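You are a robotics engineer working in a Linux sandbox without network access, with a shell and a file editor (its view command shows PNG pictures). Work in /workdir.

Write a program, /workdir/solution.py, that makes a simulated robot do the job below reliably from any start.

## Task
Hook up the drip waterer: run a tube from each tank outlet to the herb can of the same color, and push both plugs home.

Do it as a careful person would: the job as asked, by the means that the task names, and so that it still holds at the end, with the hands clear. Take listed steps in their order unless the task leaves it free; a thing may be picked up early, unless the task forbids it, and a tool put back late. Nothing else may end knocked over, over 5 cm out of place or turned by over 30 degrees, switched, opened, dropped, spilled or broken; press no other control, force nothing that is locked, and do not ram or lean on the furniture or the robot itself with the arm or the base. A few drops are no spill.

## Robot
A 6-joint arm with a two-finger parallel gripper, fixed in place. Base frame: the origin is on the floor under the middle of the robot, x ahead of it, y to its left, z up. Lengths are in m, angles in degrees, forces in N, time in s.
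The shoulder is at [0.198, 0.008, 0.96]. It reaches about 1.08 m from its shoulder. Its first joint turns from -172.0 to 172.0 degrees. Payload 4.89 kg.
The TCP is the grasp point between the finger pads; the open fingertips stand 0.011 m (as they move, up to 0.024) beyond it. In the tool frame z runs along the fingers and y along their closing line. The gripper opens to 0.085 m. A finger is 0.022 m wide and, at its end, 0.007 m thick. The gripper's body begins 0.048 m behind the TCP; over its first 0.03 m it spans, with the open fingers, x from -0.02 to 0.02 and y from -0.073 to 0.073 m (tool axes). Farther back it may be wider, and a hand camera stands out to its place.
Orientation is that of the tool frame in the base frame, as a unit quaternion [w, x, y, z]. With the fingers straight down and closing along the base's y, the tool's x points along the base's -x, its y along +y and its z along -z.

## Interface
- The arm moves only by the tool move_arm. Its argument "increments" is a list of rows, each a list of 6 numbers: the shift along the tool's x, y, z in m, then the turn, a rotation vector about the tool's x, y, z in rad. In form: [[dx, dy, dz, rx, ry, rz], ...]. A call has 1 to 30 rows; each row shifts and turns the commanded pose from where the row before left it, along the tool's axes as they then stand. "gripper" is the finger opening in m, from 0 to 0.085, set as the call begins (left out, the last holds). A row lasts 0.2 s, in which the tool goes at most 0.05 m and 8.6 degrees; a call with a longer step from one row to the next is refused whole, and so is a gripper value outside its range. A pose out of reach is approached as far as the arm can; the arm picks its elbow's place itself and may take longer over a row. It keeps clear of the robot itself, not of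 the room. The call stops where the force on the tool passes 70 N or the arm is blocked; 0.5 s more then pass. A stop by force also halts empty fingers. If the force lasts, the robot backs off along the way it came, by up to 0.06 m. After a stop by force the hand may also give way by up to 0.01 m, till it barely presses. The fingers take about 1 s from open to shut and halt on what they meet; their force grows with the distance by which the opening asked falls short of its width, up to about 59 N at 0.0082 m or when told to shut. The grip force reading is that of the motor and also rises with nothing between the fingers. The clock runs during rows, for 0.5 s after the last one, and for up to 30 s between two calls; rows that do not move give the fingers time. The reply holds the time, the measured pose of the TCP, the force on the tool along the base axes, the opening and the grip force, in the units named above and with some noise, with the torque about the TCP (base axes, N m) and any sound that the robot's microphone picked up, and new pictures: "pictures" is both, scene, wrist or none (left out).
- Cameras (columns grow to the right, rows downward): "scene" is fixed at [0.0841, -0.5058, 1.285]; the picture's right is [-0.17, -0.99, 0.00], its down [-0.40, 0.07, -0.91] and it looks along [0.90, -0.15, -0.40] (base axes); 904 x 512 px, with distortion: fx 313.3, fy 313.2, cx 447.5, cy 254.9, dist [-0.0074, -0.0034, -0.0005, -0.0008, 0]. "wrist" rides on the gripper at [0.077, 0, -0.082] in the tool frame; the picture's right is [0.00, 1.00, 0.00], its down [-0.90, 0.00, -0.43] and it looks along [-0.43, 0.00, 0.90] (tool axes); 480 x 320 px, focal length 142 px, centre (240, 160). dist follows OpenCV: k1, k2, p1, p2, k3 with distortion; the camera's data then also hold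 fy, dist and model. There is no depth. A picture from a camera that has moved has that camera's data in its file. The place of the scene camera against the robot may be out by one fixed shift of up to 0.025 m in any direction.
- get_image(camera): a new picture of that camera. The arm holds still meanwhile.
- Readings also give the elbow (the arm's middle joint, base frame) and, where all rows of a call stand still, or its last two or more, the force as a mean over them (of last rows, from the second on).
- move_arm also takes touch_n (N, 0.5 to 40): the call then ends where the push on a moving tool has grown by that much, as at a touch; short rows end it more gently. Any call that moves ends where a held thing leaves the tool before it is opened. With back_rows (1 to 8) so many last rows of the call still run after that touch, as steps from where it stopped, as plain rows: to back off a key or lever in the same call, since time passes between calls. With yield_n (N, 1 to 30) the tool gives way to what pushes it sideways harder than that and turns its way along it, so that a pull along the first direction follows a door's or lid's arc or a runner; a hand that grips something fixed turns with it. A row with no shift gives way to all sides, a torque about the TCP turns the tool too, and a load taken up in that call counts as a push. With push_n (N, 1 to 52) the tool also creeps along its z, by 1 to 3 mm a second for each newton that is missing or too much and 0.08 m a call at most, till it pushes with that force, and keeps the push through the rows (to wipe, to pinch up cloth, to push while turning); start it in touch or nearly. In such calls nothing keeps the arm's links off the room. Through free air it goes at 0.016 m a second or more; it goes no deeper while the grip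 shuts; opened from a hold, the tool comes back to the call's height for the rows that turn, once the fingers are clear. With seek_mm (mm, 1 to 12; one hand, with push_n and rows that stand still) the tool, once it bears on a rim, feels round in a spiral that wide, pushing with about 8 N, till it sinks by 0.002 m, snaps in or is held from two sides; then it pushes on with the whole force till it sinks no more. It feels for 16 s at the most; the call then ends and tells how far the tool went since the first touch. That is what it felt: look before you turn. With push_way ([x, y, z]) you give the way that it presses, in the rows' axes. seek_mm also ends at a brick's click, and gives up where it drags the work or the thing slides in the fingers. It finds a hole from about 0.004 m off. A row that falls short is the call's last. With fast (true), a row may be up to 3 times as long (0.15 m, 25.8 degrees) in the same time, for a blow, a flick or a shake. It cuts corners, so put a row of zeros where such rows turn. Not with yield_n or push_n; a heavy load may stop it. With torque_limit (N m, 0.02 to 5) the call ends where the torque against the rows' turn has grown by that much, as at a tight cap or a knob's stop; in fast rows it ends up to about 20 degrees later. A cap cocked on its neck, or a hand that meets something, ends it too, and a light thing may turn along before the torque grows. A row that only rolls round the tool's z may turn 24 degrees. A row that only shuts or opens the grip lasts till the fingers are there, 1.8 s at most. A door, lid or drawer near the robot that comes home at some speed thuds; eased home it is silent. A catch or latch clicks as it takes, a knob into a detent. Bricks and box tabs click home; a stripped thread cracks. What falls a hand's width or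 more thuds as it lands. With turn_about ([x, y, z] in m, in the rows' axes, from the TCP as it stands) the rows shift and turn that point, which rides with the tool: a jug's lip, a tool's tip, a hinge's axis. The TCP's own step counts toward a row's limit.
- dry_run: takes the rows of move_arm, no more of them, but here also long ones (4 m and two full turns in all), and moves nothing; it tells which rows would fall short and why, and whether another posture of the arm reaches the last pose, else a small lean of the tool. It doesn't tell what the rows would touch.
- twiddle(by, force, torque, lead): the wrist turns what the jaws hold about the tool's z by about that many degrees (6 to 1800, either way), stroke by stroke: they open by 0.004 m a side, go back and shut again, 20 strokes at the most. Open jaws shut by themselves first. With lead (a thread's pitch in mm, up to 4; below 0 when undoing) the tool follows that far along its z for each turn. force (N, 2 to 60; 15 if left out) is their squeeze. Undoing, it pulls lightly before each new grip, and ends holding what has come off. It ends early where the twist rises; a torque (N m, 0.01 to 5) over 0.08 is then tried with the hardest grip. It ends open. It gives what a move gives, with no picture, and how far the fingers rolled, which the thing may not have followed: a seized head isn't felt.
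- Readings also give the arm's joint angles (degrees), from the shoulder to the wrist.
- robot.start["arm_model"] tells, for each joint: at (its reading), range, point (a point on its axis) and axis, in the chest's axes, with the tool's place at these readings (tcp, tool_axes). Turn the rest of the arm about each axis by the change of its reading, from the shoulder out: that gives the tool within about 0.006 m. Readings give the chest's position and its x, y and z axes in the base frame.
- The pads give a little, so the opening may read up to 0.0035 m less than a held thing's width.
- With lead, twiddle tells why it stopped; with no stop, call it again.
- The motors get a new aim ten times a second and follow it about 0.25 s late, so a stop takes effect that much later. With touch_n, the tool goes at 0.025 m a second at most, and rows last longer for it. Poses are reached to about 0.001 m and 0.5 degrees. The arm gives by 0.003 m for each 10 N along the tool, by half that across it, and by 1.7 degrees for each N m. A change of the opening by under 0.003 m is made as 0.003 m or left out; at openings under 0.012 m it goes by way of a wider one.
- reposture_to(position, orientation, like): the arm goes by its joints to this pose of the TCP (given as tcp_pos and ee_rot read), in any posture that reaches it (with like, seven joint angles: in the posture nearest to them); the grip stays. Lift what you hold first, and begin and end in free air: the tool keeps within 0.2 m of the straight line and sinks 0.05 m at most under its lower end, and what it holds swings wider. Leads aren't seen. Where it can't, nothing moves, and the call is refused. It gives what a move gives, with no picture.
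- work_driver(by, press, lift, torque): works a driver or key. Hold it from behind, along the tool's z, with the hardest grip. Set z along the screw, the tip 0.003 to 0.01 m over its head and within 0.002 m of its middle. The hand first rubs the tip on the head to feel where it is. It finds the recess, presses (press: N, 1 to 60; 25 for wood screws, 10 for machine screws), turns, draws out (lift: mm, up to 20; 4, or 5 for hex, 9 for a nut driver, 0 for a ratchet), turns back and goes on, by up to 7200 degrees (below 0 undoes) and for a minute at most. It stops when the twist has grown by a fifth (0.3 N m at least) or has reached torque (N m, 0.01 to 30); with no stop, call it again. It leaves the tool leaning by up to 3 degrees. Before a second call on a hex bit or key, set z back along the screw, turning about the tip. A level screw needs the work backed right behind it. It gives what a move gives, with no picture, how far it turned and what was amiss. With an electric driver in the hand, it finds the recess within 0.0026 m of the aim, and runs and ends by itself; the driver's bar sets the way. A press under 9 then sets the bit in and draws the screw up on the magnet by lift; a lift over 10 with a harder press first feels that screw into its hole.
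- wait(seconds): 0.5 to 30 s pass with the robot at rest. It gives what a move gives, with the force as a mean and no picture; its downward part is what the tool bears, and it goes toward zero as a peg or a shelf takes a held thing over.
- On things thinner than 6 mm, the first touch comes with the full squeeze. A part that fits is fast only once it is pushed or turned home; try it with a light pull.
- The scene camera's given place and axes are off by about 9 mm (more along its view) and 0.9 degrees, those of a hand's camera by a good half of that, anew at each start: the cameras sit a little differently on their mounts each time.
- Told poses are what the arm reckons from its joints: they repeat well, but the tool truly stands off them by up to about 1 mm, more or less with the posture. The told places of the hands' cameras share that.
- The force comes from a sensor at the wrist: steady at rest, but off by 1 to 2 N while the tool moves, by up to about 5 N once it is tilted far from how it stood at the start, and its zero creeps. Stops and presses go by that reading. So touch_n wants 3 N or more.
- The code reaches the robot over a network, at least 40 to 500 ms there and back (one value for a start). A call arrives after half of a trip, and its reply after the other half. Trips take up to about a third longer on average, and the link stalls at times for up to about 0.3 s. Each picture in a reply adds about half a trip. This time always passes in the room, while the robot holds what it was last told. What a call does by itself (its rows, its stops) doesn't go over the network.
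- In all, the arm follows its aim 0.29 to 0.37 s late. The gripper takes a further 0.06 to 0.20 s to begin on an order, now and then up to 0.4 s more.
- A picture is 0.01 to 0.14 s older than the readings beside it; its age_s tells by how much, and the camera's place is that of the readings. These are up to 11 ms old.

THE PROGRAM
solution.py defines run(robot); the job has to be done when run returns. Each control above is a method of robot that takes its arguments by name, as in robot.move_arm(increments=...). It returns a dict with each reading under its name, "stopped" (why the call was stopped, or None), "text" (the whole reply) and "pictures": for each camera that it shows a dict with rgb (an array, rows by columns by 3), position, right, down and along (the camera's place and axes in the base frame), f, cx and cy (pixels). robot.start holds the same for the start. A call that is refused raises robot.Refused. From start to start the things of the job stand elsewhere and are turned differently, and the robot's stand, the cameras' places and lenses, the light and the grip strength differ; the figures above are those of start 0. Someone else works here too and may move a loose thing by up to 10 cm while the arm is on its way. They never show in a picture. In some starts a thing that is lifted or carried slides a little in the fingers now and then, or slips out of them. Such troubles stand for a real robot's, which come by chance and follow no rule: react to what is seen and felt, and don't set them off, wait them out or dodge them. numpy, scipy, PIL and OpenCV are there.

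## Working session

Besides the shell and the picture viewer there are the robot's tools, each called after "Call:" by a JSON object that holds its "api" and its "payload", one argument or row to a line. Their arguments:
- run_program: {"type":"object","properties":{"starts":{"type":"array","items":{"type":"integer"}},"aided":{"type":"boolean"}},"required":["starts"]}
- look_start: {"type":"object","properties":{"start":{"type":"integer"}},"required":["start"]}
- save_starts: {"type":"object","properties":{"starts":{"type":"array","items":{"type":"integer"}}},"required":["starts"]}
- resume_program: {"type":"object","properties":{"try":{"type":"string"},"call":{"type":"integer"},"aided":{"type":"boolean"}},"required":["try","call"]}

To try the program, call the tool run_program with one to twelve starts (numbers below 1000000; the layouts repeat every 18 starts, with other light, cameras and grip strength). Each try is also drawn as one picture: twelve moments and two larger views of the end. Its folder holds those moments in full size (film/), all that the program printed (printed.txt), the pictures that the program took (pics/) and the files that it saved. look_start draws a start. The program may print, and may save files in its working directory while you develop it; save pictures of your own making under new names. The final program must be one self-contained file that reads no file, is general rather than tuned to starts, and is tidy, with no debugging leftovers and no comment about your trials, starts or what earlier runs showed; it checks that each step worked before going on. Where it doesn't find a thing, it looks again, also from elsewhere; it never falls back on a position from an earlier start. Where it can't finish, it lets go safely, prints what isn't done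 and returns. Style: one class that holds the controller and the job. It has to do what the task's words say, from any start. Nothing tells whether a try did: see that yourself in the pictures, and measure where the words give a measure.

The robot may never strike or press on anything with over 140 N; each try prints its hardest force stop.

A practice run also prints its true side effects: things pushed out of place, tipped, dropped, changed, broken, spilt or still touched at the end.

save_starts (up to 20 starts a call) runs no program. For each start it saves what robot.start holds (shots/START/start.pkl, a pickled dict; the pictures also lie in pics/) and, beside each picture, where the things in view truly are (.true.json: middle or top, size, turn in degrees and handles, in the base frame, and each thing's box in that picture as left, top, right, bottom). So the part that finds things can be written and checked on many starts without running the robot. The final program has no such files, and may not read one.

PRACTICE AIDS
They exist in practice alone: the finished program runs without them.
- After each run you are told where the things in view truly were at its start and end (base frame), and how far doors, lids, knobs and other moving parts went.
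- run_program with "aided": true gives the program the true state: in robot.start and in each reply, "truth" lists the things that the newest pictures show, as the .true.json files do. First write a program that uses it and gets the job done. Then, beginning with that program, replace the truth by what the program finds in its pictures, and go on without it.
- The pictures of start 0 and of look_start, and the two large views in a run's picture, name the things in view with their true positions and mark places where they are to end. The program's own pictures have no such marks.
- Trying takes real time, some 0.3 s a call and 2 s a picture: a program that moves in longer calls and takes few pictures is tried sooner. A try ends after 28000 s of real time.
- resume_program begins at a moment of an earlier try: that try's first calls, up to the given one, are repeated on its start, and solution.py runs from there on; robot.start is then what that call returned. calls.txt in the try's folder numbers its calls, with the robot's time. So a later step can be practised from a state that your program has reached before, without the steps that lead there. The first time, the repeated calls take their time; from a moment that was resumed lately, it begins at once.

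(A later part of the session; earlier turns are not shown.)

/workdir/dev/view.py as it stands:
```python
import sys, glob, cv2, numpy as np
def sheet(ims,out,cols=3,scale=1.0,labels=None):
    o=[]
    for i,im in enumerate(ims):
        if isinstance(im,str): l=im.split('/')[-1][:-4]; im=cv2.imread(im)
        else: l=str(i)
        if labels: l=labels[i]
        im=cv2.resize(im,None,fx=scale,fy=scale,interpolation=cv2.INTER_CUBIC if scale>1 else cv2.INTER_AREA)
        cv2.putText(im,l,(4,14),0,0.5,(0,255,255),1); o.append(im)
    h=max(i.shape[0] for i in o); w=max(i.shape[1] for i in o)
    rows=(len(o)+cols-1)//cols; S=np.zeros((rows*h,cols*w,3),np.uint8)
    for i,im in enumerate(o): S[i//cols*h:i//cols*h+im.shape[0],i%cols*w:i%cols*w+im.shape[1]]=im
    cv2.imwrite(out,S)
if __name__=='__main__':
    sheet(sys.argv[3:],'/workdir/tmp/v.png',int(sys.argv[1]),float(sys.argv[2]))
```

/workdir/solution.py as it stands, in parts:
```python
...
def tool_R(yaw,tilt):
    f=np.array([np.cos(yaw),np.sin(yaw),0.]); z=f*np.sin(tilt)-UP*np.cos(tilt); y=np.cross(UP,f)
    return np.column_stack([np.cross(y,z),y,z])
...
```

View /workdir/tmp/v.png

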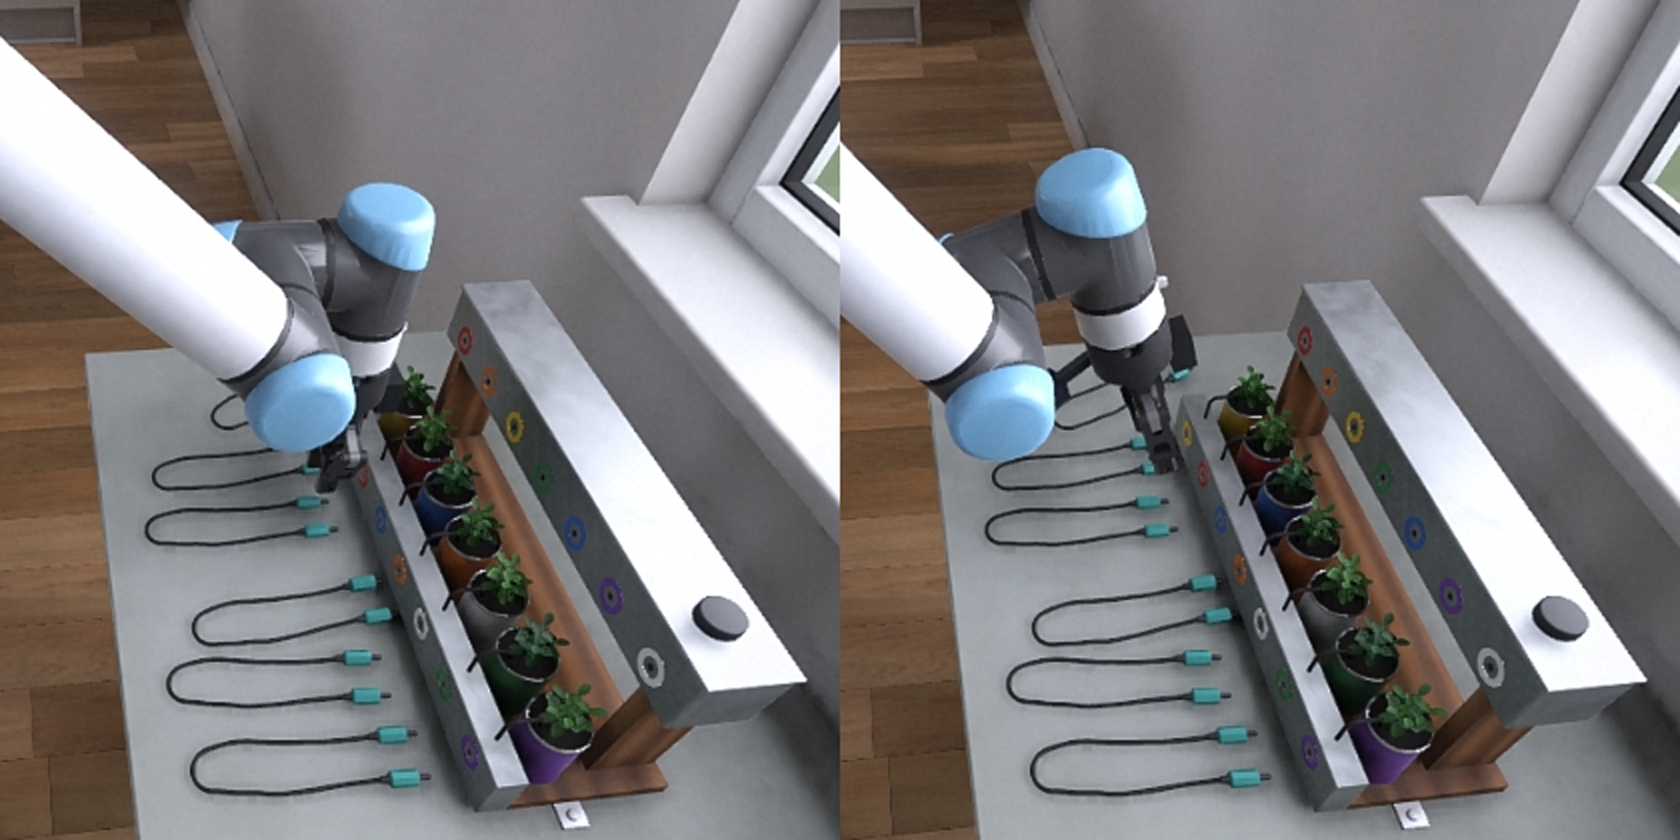

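Call:
{"api": "save_starts", "payload": {
  "starts": [18,19,20,21,22,23,24,25,26,27,28,29,30,31,32,33,34,35,36,37]
}}

```text
shots/18: start.pkl, pics/000_scene.true.json, pics/000_wrist.true.json
shots/19: start.pkl, pics/000_scene.true.json, pics/000_wrist.true.json
shots/20: start.pkl, pics/000_scene.true.json, pics/000_wrist.true.json
shots/21: start.pkl, pics/000_scene.true.json, pics/000_wrist.true.json
shots/22: start.pkl, pics/000_scene.true.json, pics/000_wrist.true.json
shots/23: start.pkl, pics/000_scene.true.json, pics/000_wrist.true.json
shots/24: start.pkl, pics/000_scene.true.json, pics/000_wrist.true.json
shots/25: start.pkl, pics/000_scene.true.json, pics/000_wrist.true.json
shots/26: start.pkl, pics/000_scene.true.json, pics/000_wrist.true.json
shots/27: start.pkl, pics/000_scene.true.json, pics/000_wrist.true.json
shots/28: start.pkl, pics/000_scene.true.json, pics/000_wrist.true.json
shots/29: start.pkl, pics/000_scene.true.json, pics/000_wrist.true.json
shots/30: start.pkl, pics/000_scene.true.json, pics/000_wrist.true.json
shots/31: start.pkl, pics/000_scene.true.json, pics/000_wrist.true.json
shots/32: start.pkl, pics/000_scene.true.json, pics/000_wrist.true.json
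shots/33: start.pkl, pics/000_scene.true.json, pics/000_wrist.true.json
shots/34: start.pkl, pics/000_scene.true.json, pics/000_wrist.true.json
shots/35: start.pkl, pics/000_scene.true.json, pics/000_wrist.true.json
shots/36: start.pkl, pics/000_scene.true.json, pics/000_wrist.true.json
shots/37: start.pkl, pics/000_scene.true.json, pics/000_wrist.true.json
```

```bash
cd /workdir; cat > dev/col.py <<'E'
import pickle, json, numpy as np, cv2
def proj(c,P):
    d=np.asarray(P)-c['position']; z=d@c['along']; return c['cx']+c['f']*(d@c['right'])/z, c['cy']+c['f']*(d@c['down'])/z
for s in range(38):
    d=pickle.load(open(f'shots/{s}/start.pkl','rb')); o=f'{s:2d} '
    for cam in ('scene','wrist'):
        c=d['pictures'][cam]; im=c['rgb'].astype(float); T=[t for t in json.load(open(f'shots/{s}/pics/000_{cam}.true.json'))['things'] if t['name']=='tube plug' and 'box' in t]
        cols=[];bg=[]
        for t in T:
            l,tp,r,b=t['box']; p=im[max(tp,0):b+1,max(l,0):r+1].reshape(-1,3)
            if len(p)==0: continue
            k=np.argsort(-((p[:,1]+p[:,2])/2-p[:,0]))[:max(1,len(p)//12)]; cols.append(p[k].mean(0))
            bg.append(np.percentile(im[max(tp-6,0):b+7,max(l-6,0):r+7].reshape(-1,3),70,axis=0))
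        if cols:
            m=np.median(cols,0); h=cv2.cvtColor(np.float32(m/255).reshape(1,1,3),cv2.COLOR_RGB2HSV)[0,0]
            o+=f'{cam} n={len(cols):2d} {np.round(m)} H{h[0]:.0f} S{h[1]:.2f} bg {np.round(np.median(bg,0))} | '
    print(o)
E
python3 dev/col.py
```

```text
 0 scene n=10 [ 94. 184. 182.] H179 S0.49 bg [160. 167. 166.] | 
 1 scene n=10 [ 67. 126. 119.] H172 S0.47 bg [142. 146. 140.] | wrist n=10 [ 87. 156. 148.] H173 S0.44 bg [148. 156. 148.] | 
 2 scene n=10 [ 83. 146. 139.] H174 S0.43 bg [160. 164. 158.] | wrist n=10 [ 82. 152. 144.] H173 S0.46 bg [156. 158. 150.] | 
 3 scene n=10 [ 48. 120. 112.] H174 S0.60 bg [106. 110. 104.] | wrist n= 8 [ 80. 148. 140.] H173 S0.46 bg [140. 148. 142.] | 
 4 scene n=10 [ 70. 135. 124.] H170 S0.48 bg [146. 144. 132.] | wrist n=10 [ 96. 162. 151.] H170 S0.41 bg [162. 160. 149.] | 
 5 scene n=10 [ 69. 150. 134.] H168 S0.54 bg [148. 148. 133.] | wrist n=10 [ 76. 148. 136.] H170 S0.49 bg [136. 140. 128.] | 
 6 scene n=10 [ 67. 145. 138.] H175 S0.53 bg [128. 135. 128.] | wrist n=10 [109. 182. 179.] H177 S0.40 bg [152. 163. 160.] | 
 7 scene n=10 [ 91. 156. 149.] H173 S0.42 bg [167. 173. 167.] | wrist n=10 [ 82. 162. 157.] H177 S0.49 bg [158. 166. 163.] | 
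 8 scene n=10 [ 91. 163. 142.] H163 S0.44 bg [170. 158. 136.] | wrist n=10 [ 90. 171. 163.] H174 S0.47 bg [155. 163. 154.] | 
 9 scene n=10 [ 76. 152. 147.] H176 S0.50 bg [144. 148. 142.] | wrist n=10 [ 75. 167. 159.] H175 S0.55 bg [164. 168. 161.] | 
10 scene n=10 [ 76. 140. 129.] H170 S0.46 bg [152. 150. 139.] | wrist n=10 [ 92. 159. 149.] H172 S0.42 bg [153. 154. 146.] | 
11 scene n=10 [ 73. 151. 155.] H183 S0.53 bg [126. 138. 141.] | wrist n=10 [ 86. 149. 146.] H178 S0.42 bg [132. 134. 133.] | 
12 scene n=10 [ 79. 138. 128.] H170 S0.42 bg [120. 126. 116.] | wrist n=10 [ 75. 151. 139.] H170 S0.51 bg [135. 144. 131.] | 
13 scene n=10 [ 80. 132. 119.] H165 S0.39 bg [166. 163. 150.] | wrist n= 2 [ 56. 103.  96.] H171 S0.46 bg [120. 126. 118.] | 
14 scene n=10 [ 69. 148. 143.] H176 S0.53 bg [149. 148. 144.] | wrist n= 2 [ 98. 182. 176.] H176 S0.46 bg [178. 180. 176.] | 
15 scene n=10 [ 82. 158. 142.] H167 S0.48 bg [145. 147. 131.] | wrist n=10 [ 98. 165. 152.] H169 S0.40 bg [154. 159. 147.] | 
16 scene n=10 [ 62. 126. 115.] H170 S0.51 bg [122. 120. 109.] | wrist n= 8 [109. 171. 154.] H164 S0.36 bg [178. 172. 155.] | 
17 scene n=10 [ 73. 177. 171.] H177 S0.59 bg [146. 162. 158.] | wrist n= 8 [ 79. 149. 144.] H176 S0.47 bg [134. 140. 136.] | 
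18 scene n=10 [ 59. 115. 101.] H165 S0.48 bg [122. 123. 110.] | 
19 scene n=10 [ 72. 165. 155.] H173 S0.57 bg [151. 157. 147.] | wrist n= 7 [ 93. 165. 154.] H171 S0.44 bg [153. 158. 148.] | 
20 scene n=10 [ 77. 151. 143.] H173 S0.49 bg [170. 169. 162.] | wrist n= 6 [ 83. 148. 139.] H172 S0.44 bg [149. 146. 138.] | 
21 scene n=10 [ 81. 134. 126.] H172 S0.40 bg [142. 148. 141.] | wrist n=10 [ 89. 160. 153.] H174 S0.45 bg [152. 158. 151.] | 
22 scene n=10 [ 76. 145. 138.] H174 S0.48 bg [154. 160. 154.] | wrist n=10 [ 88. 156. 144.] H170 S0.44 bg [153. 154. 144.] | 
23 scene n=10 [ 66. 144. 138.] H175 S0.54 bg [144. 144. 137.] | wrist n=10 [ 92. 176. 166.] H173 S0.48 bg [169. 171. 160.] | 
24 scene n=10 [ 65. 144. 140.] H177 S0.55 bg [118. 131. 126.] | wrist n= 8 [ 99. 147. 141.] H172 S0.33 bg [138. 135. 128.] | 
25 scene n=10 [ 76. 149. 139.] H172 S0.49 bg [156. 169. 160.] | 
26 scene n=10 [ 90. 170. 159.] H172 S0.47 bg [162. 165. 154.] | 
27 scene n=10 [ 83. 135. 127.] H170 S0.39 bg [146. 154. 144.] | wrist n= 6 [108. 158. 146.] H166 S0.32 bg [165. 164. 152.] | 
28 scene n=10 [ 96. 153. 145.] H171 S0.37 bg [142. 144. 135.] | wrist n=10 [ 82. 160. 152.] H174 S0.49 bg [150. 152. 144.] | 
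29 scene n=10 [ 73. 134. 127.] H173 S0.45 bg [133. 144. 138.] | wrist n=10 [106. 177. 162.] H168 S0.40 bg [162. 162. 146.] | 
30 scene n=10 [ 77. 132. 130.] H178 S0.42 bg [128. 132. 128.] | wrist n=10 [ 71. 145. 147.] H181 S0.52 bg [134. 142. 144.] | 
31 scene n=10 [ 78. 126. 122.] H175 S0.38 bg [161. 164. 162.] | wrist n= 4 [101. 156. 149.] H172 S0.35 bg [168. 172. 165.] | 
32 scene n=10 [109. 177. 164.] H169 S0.38 bg [178. 182. 170.] | wrist n= 8 [109. 185. 177.] H174 S0.41 bg [184. 193. 185.] | 
33 scene n=10 [ 81. 159. 147.] H171 S0.49 bg [144. 150. 138.] | wrist n=10 [ 87. 161. 153.] H173 S0.46 bg [150. 157. 150.] | 
34 scene n=10 [113. 187. 183.] H177 S0.40 bg [174. 188. 184.] | wrist n=10 [101. 196. 186.] H173 S0.49 bg [183. 192. 184.] | 
35 scene n=10 [ 72. 157. 147.] H173 S0.54 bg [133. 147. 138.] | wrist n= 1 [ 84. 156. 146.] H172 S0.46 bg [154. 161. 152.] | 
36 scene n=10 [ 60. 122. 113.] H171 S0.51 bg [113. 122. 114.] | wrist n=10 [ 70. 142. 132.] H172 S0.51 bg [132. 136. 127.] | 
37 scene n=10 [ 67. 159. 147.] H172 S0.58 bg [144. 152. 140.] | wrist n= 8 [ 91. 165. 152.] H169 S0.45 bg [167. 170. 158.] | 
```

```bash
cd /workdir; cat > dev/rect.py <<'E'
import pickle, glob, numpy as np, cv2
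fs=sorted(glob.glob('runs/003_start11/r*.pkl')); rs=[pickle.load(open(f,'rb')) for f in fs]
def samp(c,P):
    d=P-c['position']; z=d@c['along']; u=c['cx']+c['f']*(d@c['right'])/z; v=c['cy']+c['f']*(d@c['down'])/z
    return cv2.remap(c['rgb'],np.float32(u),np.float32(v),cv2.INTER_CUBIC)
out=[]
for k,x,z in [(1,.7325,.775),(3,.7325,.775),(4,.7325,.775),(6,.7325,.775),(3,.8325,.898),(7,.8325,.898)]:
    Y,Z=np.meshgrid(np.arange(.23,-.23,-.00027),np.arange(z+.025,z-.025,-.00027)); P=np.stack([Y*0+x,Y,Z],-1)
    out.append(samp(rs[k]['pictures']['wrist'],P))
cv2.imwrite('tmp/v.png',np.vstack(out)[:,:,::-1])
E
python3 dev/rect.py
```

```text
(no output)
```

View /workdir/tmp/v.png

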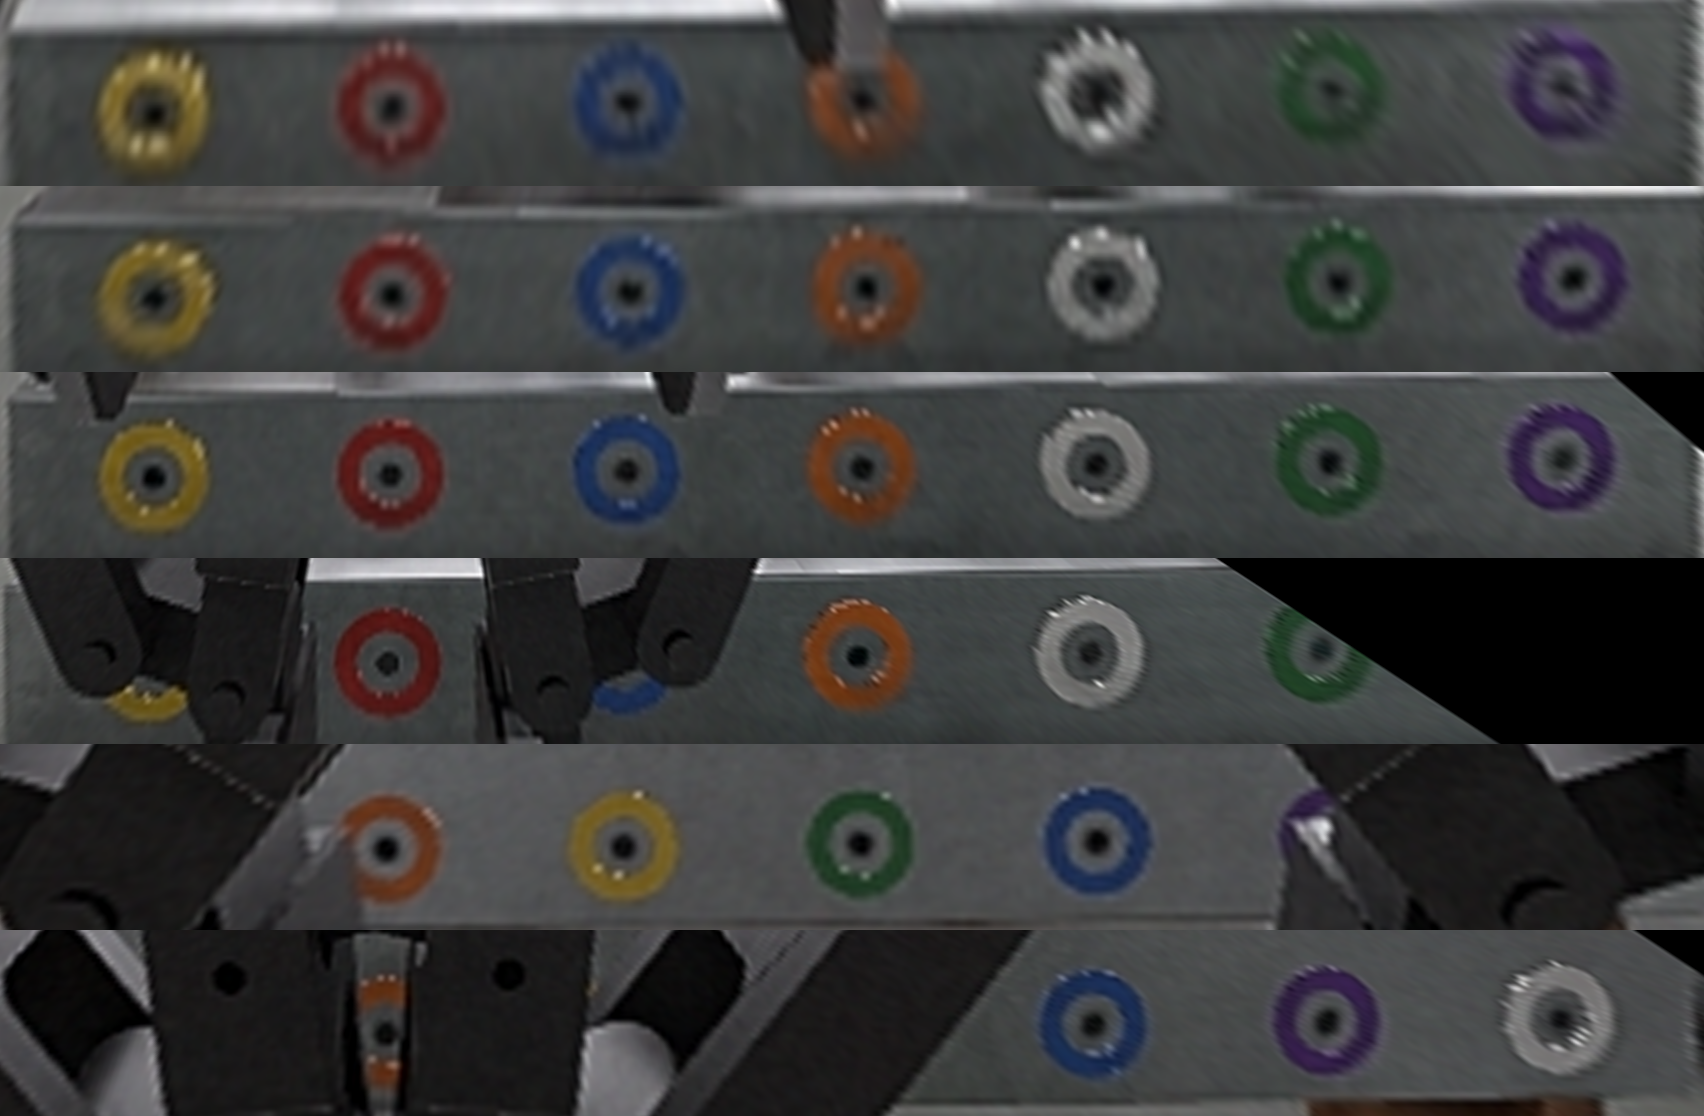

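```bash
cd /workdir
cat > dev/core.py <<'E'
from types import SimpleNamespace as Rec

import cv2
import numpy as np
from scipy import ndimage
from scipy.optimize import least_squares
from scipy.spatial.transform import Rotation

UP = np.array([0.0, 0.0, 1.0])
STILL = [0.0] * 6
rad = np.radians

SOCKETS = 7
PITCH = 0.064
RAIL_HEIGHT = 0.035
TANK_RISE = 0.123
TANK_SETBACK = 0.100
RING_OUTER, RING_INNER, RING_HOLE = 0.0143, 0.0078, 0.003
PLUG_RADIUS = 0.0075


class Stuck(Exception):
    pass


def heading(yaw):
    return np.array([np.cos(yaw), np.sin(yaw), 0.0])


def wrap(angle):
    return (angle + np.pi) % (2 * np.pi) - np.pi


def tool_axes(yaw, tilt):
    ahead = heading(yaw)
    z = ahead * np.sin(tilt) - UP * np.cos(tilt)
    y = np.cross(UP, ahead)
    return np.column_stack([np.cross(y, z), y, z])


class Core:
    def __init__(self, robot):
        self.robot = robot
        self.mount = np.zeros(6)
        self.table = None
        self.frame = None
        self.note(robot.start)

    def note(self, reply):
        w, x, y, z = reply["ee_rot"]
        self.reply = reply
        self.pos = np.array(reply["tcp_pos"], float)
        self.axes = Rotation.from_quat([x, y, z, w]).as_matrix()
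        self.force = np.array(reply["force"], float)
        self.gap = reply["finger_gap"]
        return reply

    def rows_to(self, pos, axes, step=0.04, start=None):
        pos0, axes0 = start or (self.pos, self.axes)
        turn = Rotation.from_matrix(axes0.T @ axes).as_rotvec()
        shift = pos - pos0
        n = max(1, int(np.ceil(max(np.linalg.norm(shift) / step, np.linalg.norm(turn) / rad(8)))))
        return [np.r_[(axes0 @ Rotation.from_rotvec(turn * i / n).as_matrix()).T @ shift / n, turn / n].tolist()
                for i in range(n)]

    def move(self, pos, axes=None, step=0.04, rest=0, **options):
        axes = self.axes if axes is None else axes
        rows = self.rows_to(pos, axes, step) + [STILL] * rest
        pictures = options.pop("pictures", "none")
        while rows:
            part, rows = rows[:30], rows[30:]
            reply = self.note(self.robot.move_arm(increments=part, pictures="none" if rows else pictures, **options))
            if reply["stopped"]:
                break
        return reply

    def look_from(self, pos, axes, **options):
        reply = self.move(pos, axes, rest=2, pictures="wrist", **options)
        return self.view_of(reply)

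    def view_of(self, reply, camera="wrist"):
        p = reply["pictures"][camera]
        axes = Rotation.from_matrix(np.column_stack([p["right"], p["down"], p["along"]])).as_matrix()
        return Rec(rgb=np.float32(p["rgb"]), told_pos=np.array(p["position"], float), told_axes=axes, f=p["f"],
                   centre=np.array([p["cx"], p["cy"]]), on_hand=camera == "wrist",
                   tool_pos=self.pos, tool_axes=self.axes, gap=self.gap)

    def camera(self, view, mount=None):
        if not view.on_hand:
            return view.told_pos, view.told_axes
        mount = self.mount if mount is None else mount
        return (view.told_pos + view.told_axes @ mount[:3],
                view.told_axes @ Rotation.from_rotvec(mount[3:6]).as_matrix())

    def project(self, view, points, mount=None):
        pos, axes = self.camera(view, mount)
        local = (points - pos) @ axes
        return view.centre + view.f * local[..., :2] / np.maximum(local[..., 2:], 1e-4)

    def rays(self, view, pixels):
        pos, axes = self.camera(view)
        flat = (np.asarray(pixels, float) - view.centre) / view.f
        return pos, np.concatenate([flat, np.ones_like(flat[..., :1])], -1) @ axes.T

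    def on_level(self, view, pixels, height):
        pos, ray = self.rays(view, pixels)
        return pos + ray * ((height - pos[2]) / np.minimum(ray[..., 2:], -1e-3))

    def sample(self, view, points, image=None, outside=0.0):
        pixels = np.float32(np.clip(self.project(view, points), -1e4, 1e4))
        return cv2.remap(view.rgb if image is None else image, pixels[..., 0], pixels[..., 1], cv2.INTER_LINEAR,
                         borderMode=cv2.BORDER_CONSTANT, borderValue=(outside,) * 3)

    @staticmethod
    def teal(rgb):
        hue, sat, val = cv2.split(cv2.cvtColor(np.float32(rgb) / 255, cv2.COLOR_RGB2HSV))
        return (hue > 155) & (hue < 192) & (sat > 0.25) & (val > 0.2)

    def teal_spots(self, view, height):
        count, _, stats, middles = cv2.connectedComponentsWithStats(np.uint8(self.teal(view.rgb)))
        spots = self.on_level(view, middles[1:], height)
        pos, _ = self.camera(view)
        area = stats[1:, cv2.CC_STAT_AREA] * np.sum((spots - pos) ** 2, 1) / view.f ** 2
        keep = (stats[1:, cv2.CC_STAT_AREA] >= 4) & (area > 5e-5) & (area < 4e-3) & (np.hypot(*spots[:, :2].T) < 1.2)
        return spots[keep]

    @staticmethod
    def densest(spots, reach=0.33):
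        near = np.linalg.norm(spots[:, None] - spots[None], axis=2) < reach
        middle = spots[near[np.argmax(near.sum(1))]].mean(0)
        return spots[np.linalg.norm(spots - middle, axis=1) < reach + 0.05]

    def plug_level(self, views, middle):
        xs = np.arange(-0.4, 0.4, 0.004)
        grid = np.stack([*np.meshgrid(xs + middle[0], xs + middle[1]), np.zeros((len(xs),) * 2)], -1)
        masks = [np.float32(self.teal(v.rgb)) for v in views]
        levels = np.arange(middle[2] - 0.15, middle[2] + 0.15, 0.002)
        scores = []
        for level in levels:
            a, b = (self.sample(v, grid + level * UP, m) for v, m in zip(views, masks))
            scores.append((a * b).sum() / np.sqrt((a * a).sum() * (b * b).sum() + 1e-9))
        return levels[np.argmax(scores)], max(scores)

    def ring_candidates(self, view, middle, yaw, height):
        side, depth = np.meshgrid(np.arange(-0.42, 0.42, 0.002), np.arange(-0.08, 0.24, 0.002))
        grid = middle * [1, 1, 0] + height * UP + depth[..., None] * heading(yaw) + side[..., None] * heading(yaw + np.pi / 2)
        best = np.zeros(side.shape, np.float32)
        for facing in yaw + rad(np.array([-24, -8, 8, 24])):
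            left = heading(facing + np.pi / 2)
            def circle(radius, count):
                return np.stack([self.sample(view, grid + radius * (np.cos(a) * left + np.sin(a) * UP))
                                 for a in np.arange(count) * 2 * np.pi / count])
            paint = circle(0.011, 10)
            face = np.concatenate([circle(0.0175, 10), circle(0.0045, 4)])
            contrast = np.linalg.norm(paint.mean(0) - face.mean(0), axis=-1)
            spread = np.sqrt(paint.var(0).sum(-1) + face.var(0).sum(-1))
            best = np.maximum(best, contrast / (spread + 8))
        peaks = (best == ndimage.maximum_filter(best, 11)) & (best > 0.45)
        order = np.argsort(-best[peaks])[:40]
        return grid[peaks][order], best[peaks][order]

    def fit_row(self, points, weights, yaw):
        best = (0, None, None, 0)
        steps = np.arange(SOCKETS) - SOCKETS // 2
        for a in points:
            for b in points:
                apart = np.linalg.norm(b - a)
                n = round(apart / PITCH)
                facing = np.arctan2(*(b - a)[1::-1]) + np.pi / 2
                if not 2 <= n < SOCKETS or abs(apart / n - PITCH) > 0.004 or abs(wrap(facing - yaw)) > rad(50):
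                    continue
                for first in range(SOCKETS - n):
                    row = a + (steps - steps[first])[:, None] * (b - a) / n
                    miss = np.linalg.norm(row[:, None] - points[None], axis=2)
                    hit = miss.min(1) < 0.007
                    score = np.minimum(weights[miss.argmin(1)], 1.0)[hit].sum()
                    if score > best[0]:
                        best = (score, row.mean(0), facing, hit.sum())
        return best

    def sockets(self, frame=None):
        x, y, z, yaw, pitch, setback, rise = self.frame if frame is None else frame
        rail = np.array([x, y, z]) + (np.arange(SOCKETS) - SOCKETS // 2)[:, None] * pitch * heading(yaw - np.pi / 2)
        return np.concatenate([rail, rail + setback * heading(yaw) + rise * UP])

    def find_ring(self, view, guess, reach):
        cell = 0.0005
        half = int(0.0185 / cell)
        ticks = np.arange(-half - int(reach / cell), half + int(reach / cell) + 1) * cell
        right = heading(self.frame[3] - np.pi / 2)
        grid = guess + ticks[None, :, None] * right + ticks[:, None, None] * UP
        patch = self.sample(view, grid)
        radius = np.hypot(*np.mgrid[-half:half + 1, -half:half + 1]) * cell
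        window = np.float32((radius < half * cell) & (radius > RING_HOLE + 0.001))
        window /= window.sum()
        ring = np.clip((RING_OUTER - radius) / 0.0015 + 0.5, 0, 1) * np.clip((radius - RING_INNER) / 0.0015 + 0.5, 0, 1)
        ring -= (ring * window).sum()
        ring /= np.sqrt((ring ** 2 * window).sum())
        def slide(image, kernel):
            return cv2.filter2D(image, -1, np.float32(kernel))[half:-half, half:-half]
        match = (slide(patch, ring * window) ** 2).sum(-1)
        variance = (slide(patch ** 2, window) - slide(patch, window) ** 2).sum(-1)
        score = match / (variance + 20)
        i, j = np.unravel_index(np.argmax(score), score.shape)
        if min(i, j) == 0 or max(i, j) == len(score) - 1:
            return None
        def vertex(a, b, c):
            return 0.5 * (a - c) / (a - 2 * b + c)
        offset = np.array([vertex(*score[i, j - 1:j + 2]), vertex(*score[i - 1:i + 2, j])]) * cell
        place = grid[i + half, j + half] + offset[0] * right + offset[1] * UP
        cut = patch[i:i + 2 * half + 1, j:j + 2 * half + 1]
        return Rec(place=place, pixel=self.project(view, place), score=float(score[i, j]),
                   paint=np.median(cut[(radius > 0.009) & (radius < 0.013)], 0), face=np.median(cut[(radius > 0.016) & (window > 0)], 0))

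    def rings_in(self, view, reach):
        found = {}
        size = np.array(view.rgb.shape[1::-1])
        for index, guess in enumerate(self.sockets()):
            pixel = self.project(view, guess)
            if np.all(pixel > 12) and np.all(pixel < size - 12):
                ring = self.find_ring(view, guess, reach)
                if ring and ring.score > 0.55:
                    found[index] = ring
        return found

    def adjust(self, views, reach):
        seen = [self.rings_in(view, reach) for view in views]
        model = np.array([PITCH, TANK_SETBACK, TANK_RISE])
        def misses(x):
            places = self.sockets(x[6:])
            return np.concatenate([(self.project(view, places[list(rings)], x[:6]) - [r.pixel for r in rings.values()]).ravel()
                                   for view, rings in zip(views, seen) if rings])
        def cost(x):
            return np.r_[misses(x) / 0.3, x[:3] / 0.006, x[3:6] / 0.012, (x[10:] - model) / [0.001, 0.004, 0.004]]
        fit = least_squares(cost, np.r_[self.mount, self.frame], loss="soft_l1", x_scale=0.001)
        self.mount, self.frame = fit.x[:6], fit.x[6:]
        return seen, misses(fit.x)

    def spot(self, ahead, right, up):
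        yaw = self.frame[3]
        return self.frame[:3] + ahead * heading(yaw) + right * heading(yaw - np.pi / 2) + up * UP

    def survey(self):
        start = self.robot.start
        spots = np.concatenate([self.teal_spots(self.view_of(start, name), 0.75) for name in ("scene", "wrist")])
        middle = self.densest(spots).mean(0)
        yaw = np.arctan2(middle[1], middle[0])
        height = 1.1
        views = [self.look_from((middle + side * heading(yaw + np.pi / 2)) * [1, 1, 0] + height * UP, tool_axes(yaw, 0))
                 for side in (0.08, -0.08)]
        level, agreement = self.plug_level(views, middle)
        self.table = level - PLUG_RADIUS
        spots = self.densest(np.concatenate([self.teal_spots(v, level) for v in views]))
        middle = spots.mean(0)
        across = np.linalg.svd((spots - middle)[:, :2])[2][1]
        across = across * np.sign(across @ middle[:2])
        yaw = np.arctan2(across[1], across[0])
        print("level", level, agreement, middle, np.degrees(yaw), len(spots))
        view = self.look_from(middle - 0.06 * heading(yaw) + 0.21 * UP, tool_axes(yaw, rad(30)))
        points, weights = self.ring_candidates(view, middle, yaw, self.table + RAIL_HEIGHT)
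        score, centre, facing, hits = self.fit_row(points, weights, yaw)
        print("row", score, centre, np.degrees(facing), hits, np.round(weights[:12], 2))
        self.frame = np.r_[centre, facing, PITCH, TANK_SETBACK, TANK_RISE]
        views = [view]
        for ahead, right, up, turn, tilt in [(-0.10, 0.0, 0.12, 0, 30), (-0.07, -0.14, 0.09, -25, 20), (-0.03, -0.13, 0.17, 15, 0),
                                             (-0.01, -0.10, 0.16, -10, 35), (-0.01, 0.10, 0.16, 10, 35),
                                             (-0.03, 0.13, 0.17, -15, 0), (-0.07, 0.14, 0.09, 25, 20), (-0.05, 0.0, 0.06, 0, 5)]:
            views.append(self.look_from(self.spot(ahead, right, up), tool_axes(facing + rad(turn), rad(tilt))))
        for reach in (0.012, 0.006, 0.003):
            seen, misses = self.adjust(views, reach)
            print("adjust", [len(s) for s in seen], np.round(np.sqrt(np.mean(misses ** 2)), 3), np.round(self.mount * 1e3, 1), np.round(self.frame, 4))
        self.table = self.frame[2] - RAIL_HEIGHT
        return views, seen
E
cat > dev/log.py <<'E'

import pickle, time
class Logged:
    def __init__(s, robot):
        s.robot = robot; s.start = robot.start; s.Refused = robot.Refused; s.log = [('start', {}, robot.start)]
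    def __getattr__(s, name):
        def call(**kw):
            r = getattr(s.robot, name)(**kw); s.log.append((name, kw, r)); return r
        return call
    def dump(s):
        pickle.dump(s.log, open('log.pkl', 'wb'))
E
cat > dev/e2.py <<'E'
def run(robot):
    L=Logged(robot); c=Core(L)
    try:
        c.survey()
        c.look_from(c.spot(-0.12,0,0.25),tool_axes(c.frame[3],rad(-15)))
        print([r['stopped'] for n,k,r in L.log], c.reply['joint angles'])
    finally: L.dump()
E
cat dev/core.py dev/log.py dev/e2.py > solution.py
```

```text
(no output)
```

Call:
{"api": "run_program", "payload": {
  "starts": [11,14]
}}

```text
start 11: the program ran to its end; ended at 31 s after 12 calls; force stops 0; side effects: none; picture: runs/005_start11/film.png
truly, at the start (base frame, m): drip tube middle [0.659, 0.286, 0.743]; tube plug middle [0.743, 0.353, 0.747], turned -62.0 degrees; tube plug middle [0.762, 0.317, 0.747], turned -62.0 degrees; drip tube middle [0.583, 0.174, 0.743]; tube plug middle [0.687, 0.201, 0.747], turned -86.0 degrees; tube plug middle [0.69, 0.162, 0.747], turned -86.0 degrees; drip tube middle [0.566, 0.093, 0.743]; tube plug middle [0.672, 0.112, 0.747], turned -91.0 degrees; tube plug middle [0.671, 0.072, 0.747], turned -91.0 degrees; drip tube middle [0.597, -0.029, 0.743]; tube plug middle [0.701, 0.0, 0.747], turned -85.0 degrees; tube plug middle [0.704, -0.04, 0.747], turned -85.0 degrees; drip tube middle [0.565, -0.095, 0.743]; tube plug middle [0.671, -0.084, 0.747], turned -94.0 degrees; tube plug middle [0.668, -0.124, 0.747], turned -94.0 degrees; drip tube middle [0.574, -0.179, 0.743]
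truly, at the end (base frame, m): drip tube middle [0.659, 0.286, 0.743]; tube plug middle [0.743, 0.353, 0.747], turned -62.0 degrees; tube plug middle [0.762, 0.317, 0.747], turned -62.0 degrees; drip tube middle [0.583, 0.174, 0.743]; tube plug middle [0.687, 0.201, 0.747], turned -86.0 degrees; tube plug middle [0.69, 0.162, 0.747], turned -86.0 degrees; drip tube middle [0.566, 0.093, 0.743]; tube plug middle [0.672, 0.112, 0.747], turned -91.0 degrees; tube plug middle [0.671, 0.072, 0.747], turned -91.0 degrees; drip tube middle [0.597, -0.029, 0.743]; tube plug middle [0.701, 0.0, 0.747], turned -85.0 degrees; tube plug middle [0.704, -0.04, 0.747], turned -85.0 degrees; drip tube middle [0.565, -0.095, 0.743]; tube plug middle [0.671, -0.084, 0.747], turned -94.0 degrees; tube plug middle [0.668, -0.124, 0.747], turned -94.0 degrees; drip tube middle [0.574, -0.179, 0.743]
level 0.7460000000000001 0.931867 [ 0.69081487 -0.01437254  0.746     ] -4.194007658891251 27
row 7.0 [ 0.73215715 -0.00436928  0.7735    ] 0.7953549107509569 7 [4.17 3.15 2.34 2.07 1.85 1.83 1.68 1.01 0.95 0.94 0.93 0.93]
adjust [10, 10, 4, 5, 11, 11, 4, 5, 5] 0.147 [-1.7 -0.9 -2.2 -2.6  4.1  9.9] [ 7.315e-01 -4.300e-03  7.736e-01 -1.000e-04  6.400e-02  9.980e-02
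  1.239e-01]
adjust [9, 10, 6, 5, 11, 10, 4, 5, 5] 0.147 [-1.7 -1.  -2.2 -3.1  3.9  9.8] [ 7.315e-01 -4.300e-03  7.736e-01 -1.000e-04  6.400e-02  9.980e-02
  1.239e-01]
adjust [9, 10, 6, 5, 11, 10, 4, 5, 5] 0.147 [-1.6 -1.  -2.2 -3.1  3.9  9.8] [ 7.315e-01 -4.300e-03  7.736e-01 -2.000e-04  6.400e-02  9.980e-02
  1.239e-01]
[None, None, None, None, None, None, None, None, None, None, None, None, None] [-13.1, 16.7, 0.0, 85.7, 87.5, 93.1, -12.5]

start 14: the program ran to its end; ended at 30 s after 12 calls; force stops 0; side effects: none; picture: runs/005_start14/film.png
truly, at the start (base frame, m): drip tube middle [0.732, -0.471, 0.743]; tube plug middle [0.787, -0.56, 0.747], turned -162.0 degrees; tube plug middle [0.751, -0.579, 0.747], turned -161.0 degrees; drip tube middle [0.667, -0.44, 0.744]; tube plug middle [0.682, -0.543, 0.747], turned 179.0 degrees; tube plug middle [0.661, -0.547, 0.747], turned -175.0 degrees; drip tube middle [0.531, -0.37, 0.745]; tube plug middle [0.577, -0.467, 0.747], turned -170.0 degrees; tube plug middle [0.526, -0.48, 0.747], turned -170.0 degrees; drip tube middle [0.5, -0.363, 0.745]; tube plug middle [0.464, -0.464, 0.748], turned 148.0 degrees; tube plug middle [0.431, -0.444, 0.747], turned 150.0 degrees; drip tube middle [0.351, -0.357, 0.743]; tube plug middle [0.386, -0.459, 0.747], turned -172.0 degrees; tube plug middle [0.346, -0.465, 0.747], turned -172.0 degrees; drip tube middle [0.154, -0.516, 0.743]
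truly, at the end (base frame, m): drip tube middle [0.732, -0.471, 0.743]; tube plug middle [0.787, -0.56, 0.747], turned -162.0 degrees; tube plug middle [0.751, -0.579, 0.747], turned -161.0 degrees; drip tube middle [0.667, -0.44, 0.744]; tube plug middle [0.682, -0.543, 0.747], turned 179.0 degrees; tube plug middle [0.661, -0.547, 0.747], turned -175.0 degrees; drip tube middle [0.531, -0.37, 0.745]; tube plug middle [0.577, -0.467, 0.747], turned -170.0 degrees; tube plug middle [0.526, -0.48, 0.747], turned -170.0 degrees; drip tube middle [0.5, -0.363, 0.745]; tube plug middle [0.464, -0.464, 0.748], turned 148.0 degrees; tube plug middle [0.431, -0.444, 0.747], turned 150.0 degrees; drip tube middle [0.351, -0.357, 0.743]; tube plug middle [0.386, -0.459, 0.747], turned -172.0 degrees; tube plug middle [0.346, -0.465, 0.747], turned -172.0 degrees; drip tube middle [0.154, -0.516, 0.743]
level 0.7380000000000001 0.918978 [ 0.41458964 -0.50895135  0.738     ] -88.33411692520535 23
row 7.0 [ 0.44081797 -0.58522111  0.7655    ] 268.9821079153257 7 [6.28 2.55 2.24 2.14 2.13 2.04 1.89 1.04 0.96 0.93 0.93 0.9 ]
adjust [11, 9, 4, 1, 8, 12, 1, 5, 4] 0.147 [ 3.   5.  -7.6  1.8  8.  -5.1] [ 0.4465 -0.5802  0.7735  4.7094  0.064   0.0997  0.1242]
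adjust [11, 9, 5, 3, 9, 12, 2, 6, 5] 0.162 [ 2.9  5.3 -7.8  1.5  8.  -5.2] [ 0.4464 -0.5802  0.774   4.7098  0.064   0.0997  0.1242]
adjust [11, 9, 5, 3, 9, 12, 2, 6, 5] 0.161 [ 2.9  5.3 -7.8  1.5  8.1 -5.2] [ 0.4464 -0.5802  0.774   4.7099  0.064   0.0997  0.1242]
[None, None, None, None, None, None, None, None, None, None, None, None, None] [-65.3, 21.2, 0.0, 79.8, 87.4, 83.9, 24.1]
```

```bash
cd /workdir; sed -i 's/RAIL_HEIGHT = 0.035/RAIL_HEIGHT = 0.034/; s/TANK_RISE = 0.123/TANK_RISE = 0.124/' dev/core.py; cat > dev/e3.py <<'E'
def run(robot):
    L=Logged(robot); c=Core(L); out=open('out.txt','w')
    def P(*a): print(*a,file=out,flush=True)
    def st(tag,ref=None):
        r=c.reply; P(tag,r['clock'],np.round((c.pos-(0 if ref is None else ref))*1e3,1),r['force'],r['moment'],r['finger_gap'],r['grasp_force'],r['stopped'],[k+':'+str(r[k]) for k in r if 'sound' in k or 'mean' in k or 'heard' in k])
    try:
        c.survey()
        yaw=c.frame[3]; f=heading(yaw); S=c.sockets(); tilt=rad(15)
        for plug,pyaw,sock in (([0.687,0.201,0.7475],rad(4),0),([0.69,0.162,0.7475],rad(4),9)):
            plug=np.array(plug)
            if sock==9:
                c.look_from(c.spot(-0.12,-0.15,0.2),tool_axes(yaw,rad(-10)))
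                T=[t for t in c.reply['truth'] if t['name']=='tube plug']; P([(t['centre'],t['yaw']) for t in T])
                t=min(T,key=lambda t:np.linalg.norm(t['centre']-plug)); plug=np.array(t['centre']); plug[2]=0.7475; pyaw=rad(t['yaw']+90)
            A=tool_axes(pyaw,tilt)
            tcp=plug-0.003*heading(pyaw)-A[:,2]*0.0202
            c.look_from(tcp+0.08*UP,A,gripper=0.035); st('above',tcp)
            c.look_from(tcp+0.025*UP,A); st('near',tcp)
            c.look_from(tcp,A,step=0.01); st('at',tcp)
            c.note(L.move_arm(increments=[STILL]*6,gripper=0.0,pictures='wrist')); st('grip',tcp)
            c.look_from(tcp+0.04*UP,A,step=0.02); st('lift',tcp)
            B=tool_axes(yaw,tilt)
            goal=S[sock]-f*(0.022+0.003)-B[:,2]*0.0202
            if sock>=7: c.move(goal-0.15*f+0.02*UP,B)
            c.look_from(goal-0.02*f,B,step=0.02); st('front',goal)
            c.look_from(goal-0.004*f,B,step=0.01); st('front2',goal)
            for i in range(16):
                d=B.T@f*0.0015
                c.note(L.move_arm(increments=[[*d,0,0,0],STILL,STILL],pictures='wrist' if i%5==4 else 'none')); st('push%d'%i,goal)
                if 'click' in c.reply['text']: P(c.reply['text'])
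                if c.force@f<-42: break
            c.note(L.move_arm(increments=[STILL]*2)); st('hold',goal)
            for i in range(4):
                d=-B.T@f*0.0015
                c.note(L.move_arm(increments=[[*d,0,0,0],STILL,STILL])); st('back%d'%i,goal)
                if c.force@f>-3: break
            c.note(L.move_arm(increments=[STILL]*4,gripper=0.035,pictures='both')); st('open',goal)
            c.move(c.pos+0.04*UP-0.01*f,B,step=0.02,rest=2,pictures='both'); st('off',goal)
            P([(t['centre'],t['yaw'],t['tilt']) for t in c.reply['truth'] if t['name']=='tube plug'],S[sock])
        c.move(c.spot(-0.15,-0.15,0.2),tool_axes(yaw,rad(10)),gripper=0.085,rest=2,pictures='both')
        c.move(c.spot(-0.15,0.1,0.2),tool_axes(yaw,rad(10)),gripper=0.085,rest=2,pictures='both')
    finally: L.dump()
E
cat dev/core.py dev/log.py dev/e3.py > solution.py
```

```text
(no output)
```

Call:
{"api": "run_program", "payload": {
  "starts": [11],
  "aided": true
}}

```text
start 11: the program ran to its end; ended at 136 s after 75 calls; force stops 0; side effects: none; picture: runs/006_start11/film.png
truly, at the start (base frame, m): drip tube middle [0.659, 0.286, 0.743]; tube plug middle [0.743, 0.353, 0.747], turned -62.0 degrees; tube plug middle [0.762, 0.317, 0.747], turned -62.0 degrees; drip tube middle [0.583, 0.174, 0.743]; tube plug middle [0.687, 0.201, 0.747], turned -86.0 degrees; tube plug middle [0.69, 0.162, 0.747], turned -86.0 degrees; drip tube middle [0.566, 0.093, 0.743]; tube plug middle [0.672, 0.112, 0.747], turned -91.0 degrees; tube plug middle [0.671, 0.072, 0.747], turned -91.0 degrees; drip tube middle [0.597, -0.029, 0.743]; tube plug middle [0.701, 0.0, 0.747], turned -85.0 degrees; tube plug middle [0.704, -0.04, 0.747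], turned -85.0 degrees; drip tube middle [0.565, -0.095, 0.743]; tube plug middle [0.671, -0.084, 0.747], turned -94.0 degrees; tube plug middle [0.668, -0.124, 0.747], turned -94.0 degrees; drip tube middle [0.574, -0.179, 0.743]
truly, at the end (base frame, m): drip tube middle [0.659, 0.286, 0.743]; tube plug middle [0.743, 0.353, 0.747], turned -62.0 degrees; tube plug middle [0.762, 0.317, 0.747], turned -62.0 degrees; drip tube middle [0.685, 0.098, 0.831]; tube plug middle [0.715, 0.187, 0.773], turned -90.0 degrees; tube plug middle [0.82, 0.059, 0.898], turned -90.0 degrees; drip tube middle [0.566, 0.093, 0.743]; tube plug middle [0.672, 0.112, 0.747], turned -91.0 degrees; tube plug middle [0.671, 0.072, 0.747], turned -91.0 degrees; drip tube middle [0.597, -0.029, 0.743]; tube plug middle [0.701, 0.0, 0.747], turned -85.0 degrees; tube plug middle [0.704, -0.04, 0.747], turned -85.0 degrees; drip tube middle [0.565, -0.095, 0.743]; tube plug middle [0.671, -0.084, 0.747], turned -94.0 degrees; tube plug middle [0.668, -0.124, 0.747], turned -94.0 degrees; drip tube middle [0.574, -0.179, 0.743]
level 0.7460000000000001 0.9231722 [ 0.69093997 -0.0143457   0.746     ] -4.222129538669306 27
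row 7.0 [ 0.73171489 -0.0053232   0.7725    ] 1.1336955041858647 7 [4.72 2.89 2.45 1.98 1.84 1.79 1.77 1.04 0.98 0.97 0.97 0.91]
adjust [11, 10, 6, 5, 10, 11, 4, 4, 5] 0.144 [-1.8 -1.1 -2.2 -2.9  4.5  9.9] [ 7.314e-01 -4.300e-03  7.734e-01  2.000e-04  6.400e-02  9.970e-02
  1.240e-01]
adjust [11, 10, 6, 5, 10, 10, 4, 4, 5] 0.142 [-1.8 -1.1 -2.3 -2.8  4.4  9.8] [ 7.314e-01 -4.300e-03  7.734e-01  1.000e-04  6.400e-02  9.970e-02
  1.240e-01]
adjust [11, 10, 6, 5, 10, 10, 4, 4, 5] 0.143 [-1.8 -1.1 -2.3 -2.8  4.4  9.8] [ 7.314e-01 -4.300e-03  7.734e-01  1.000e-04  6.400e-02  9.970e-02
  1.240e-01]
```

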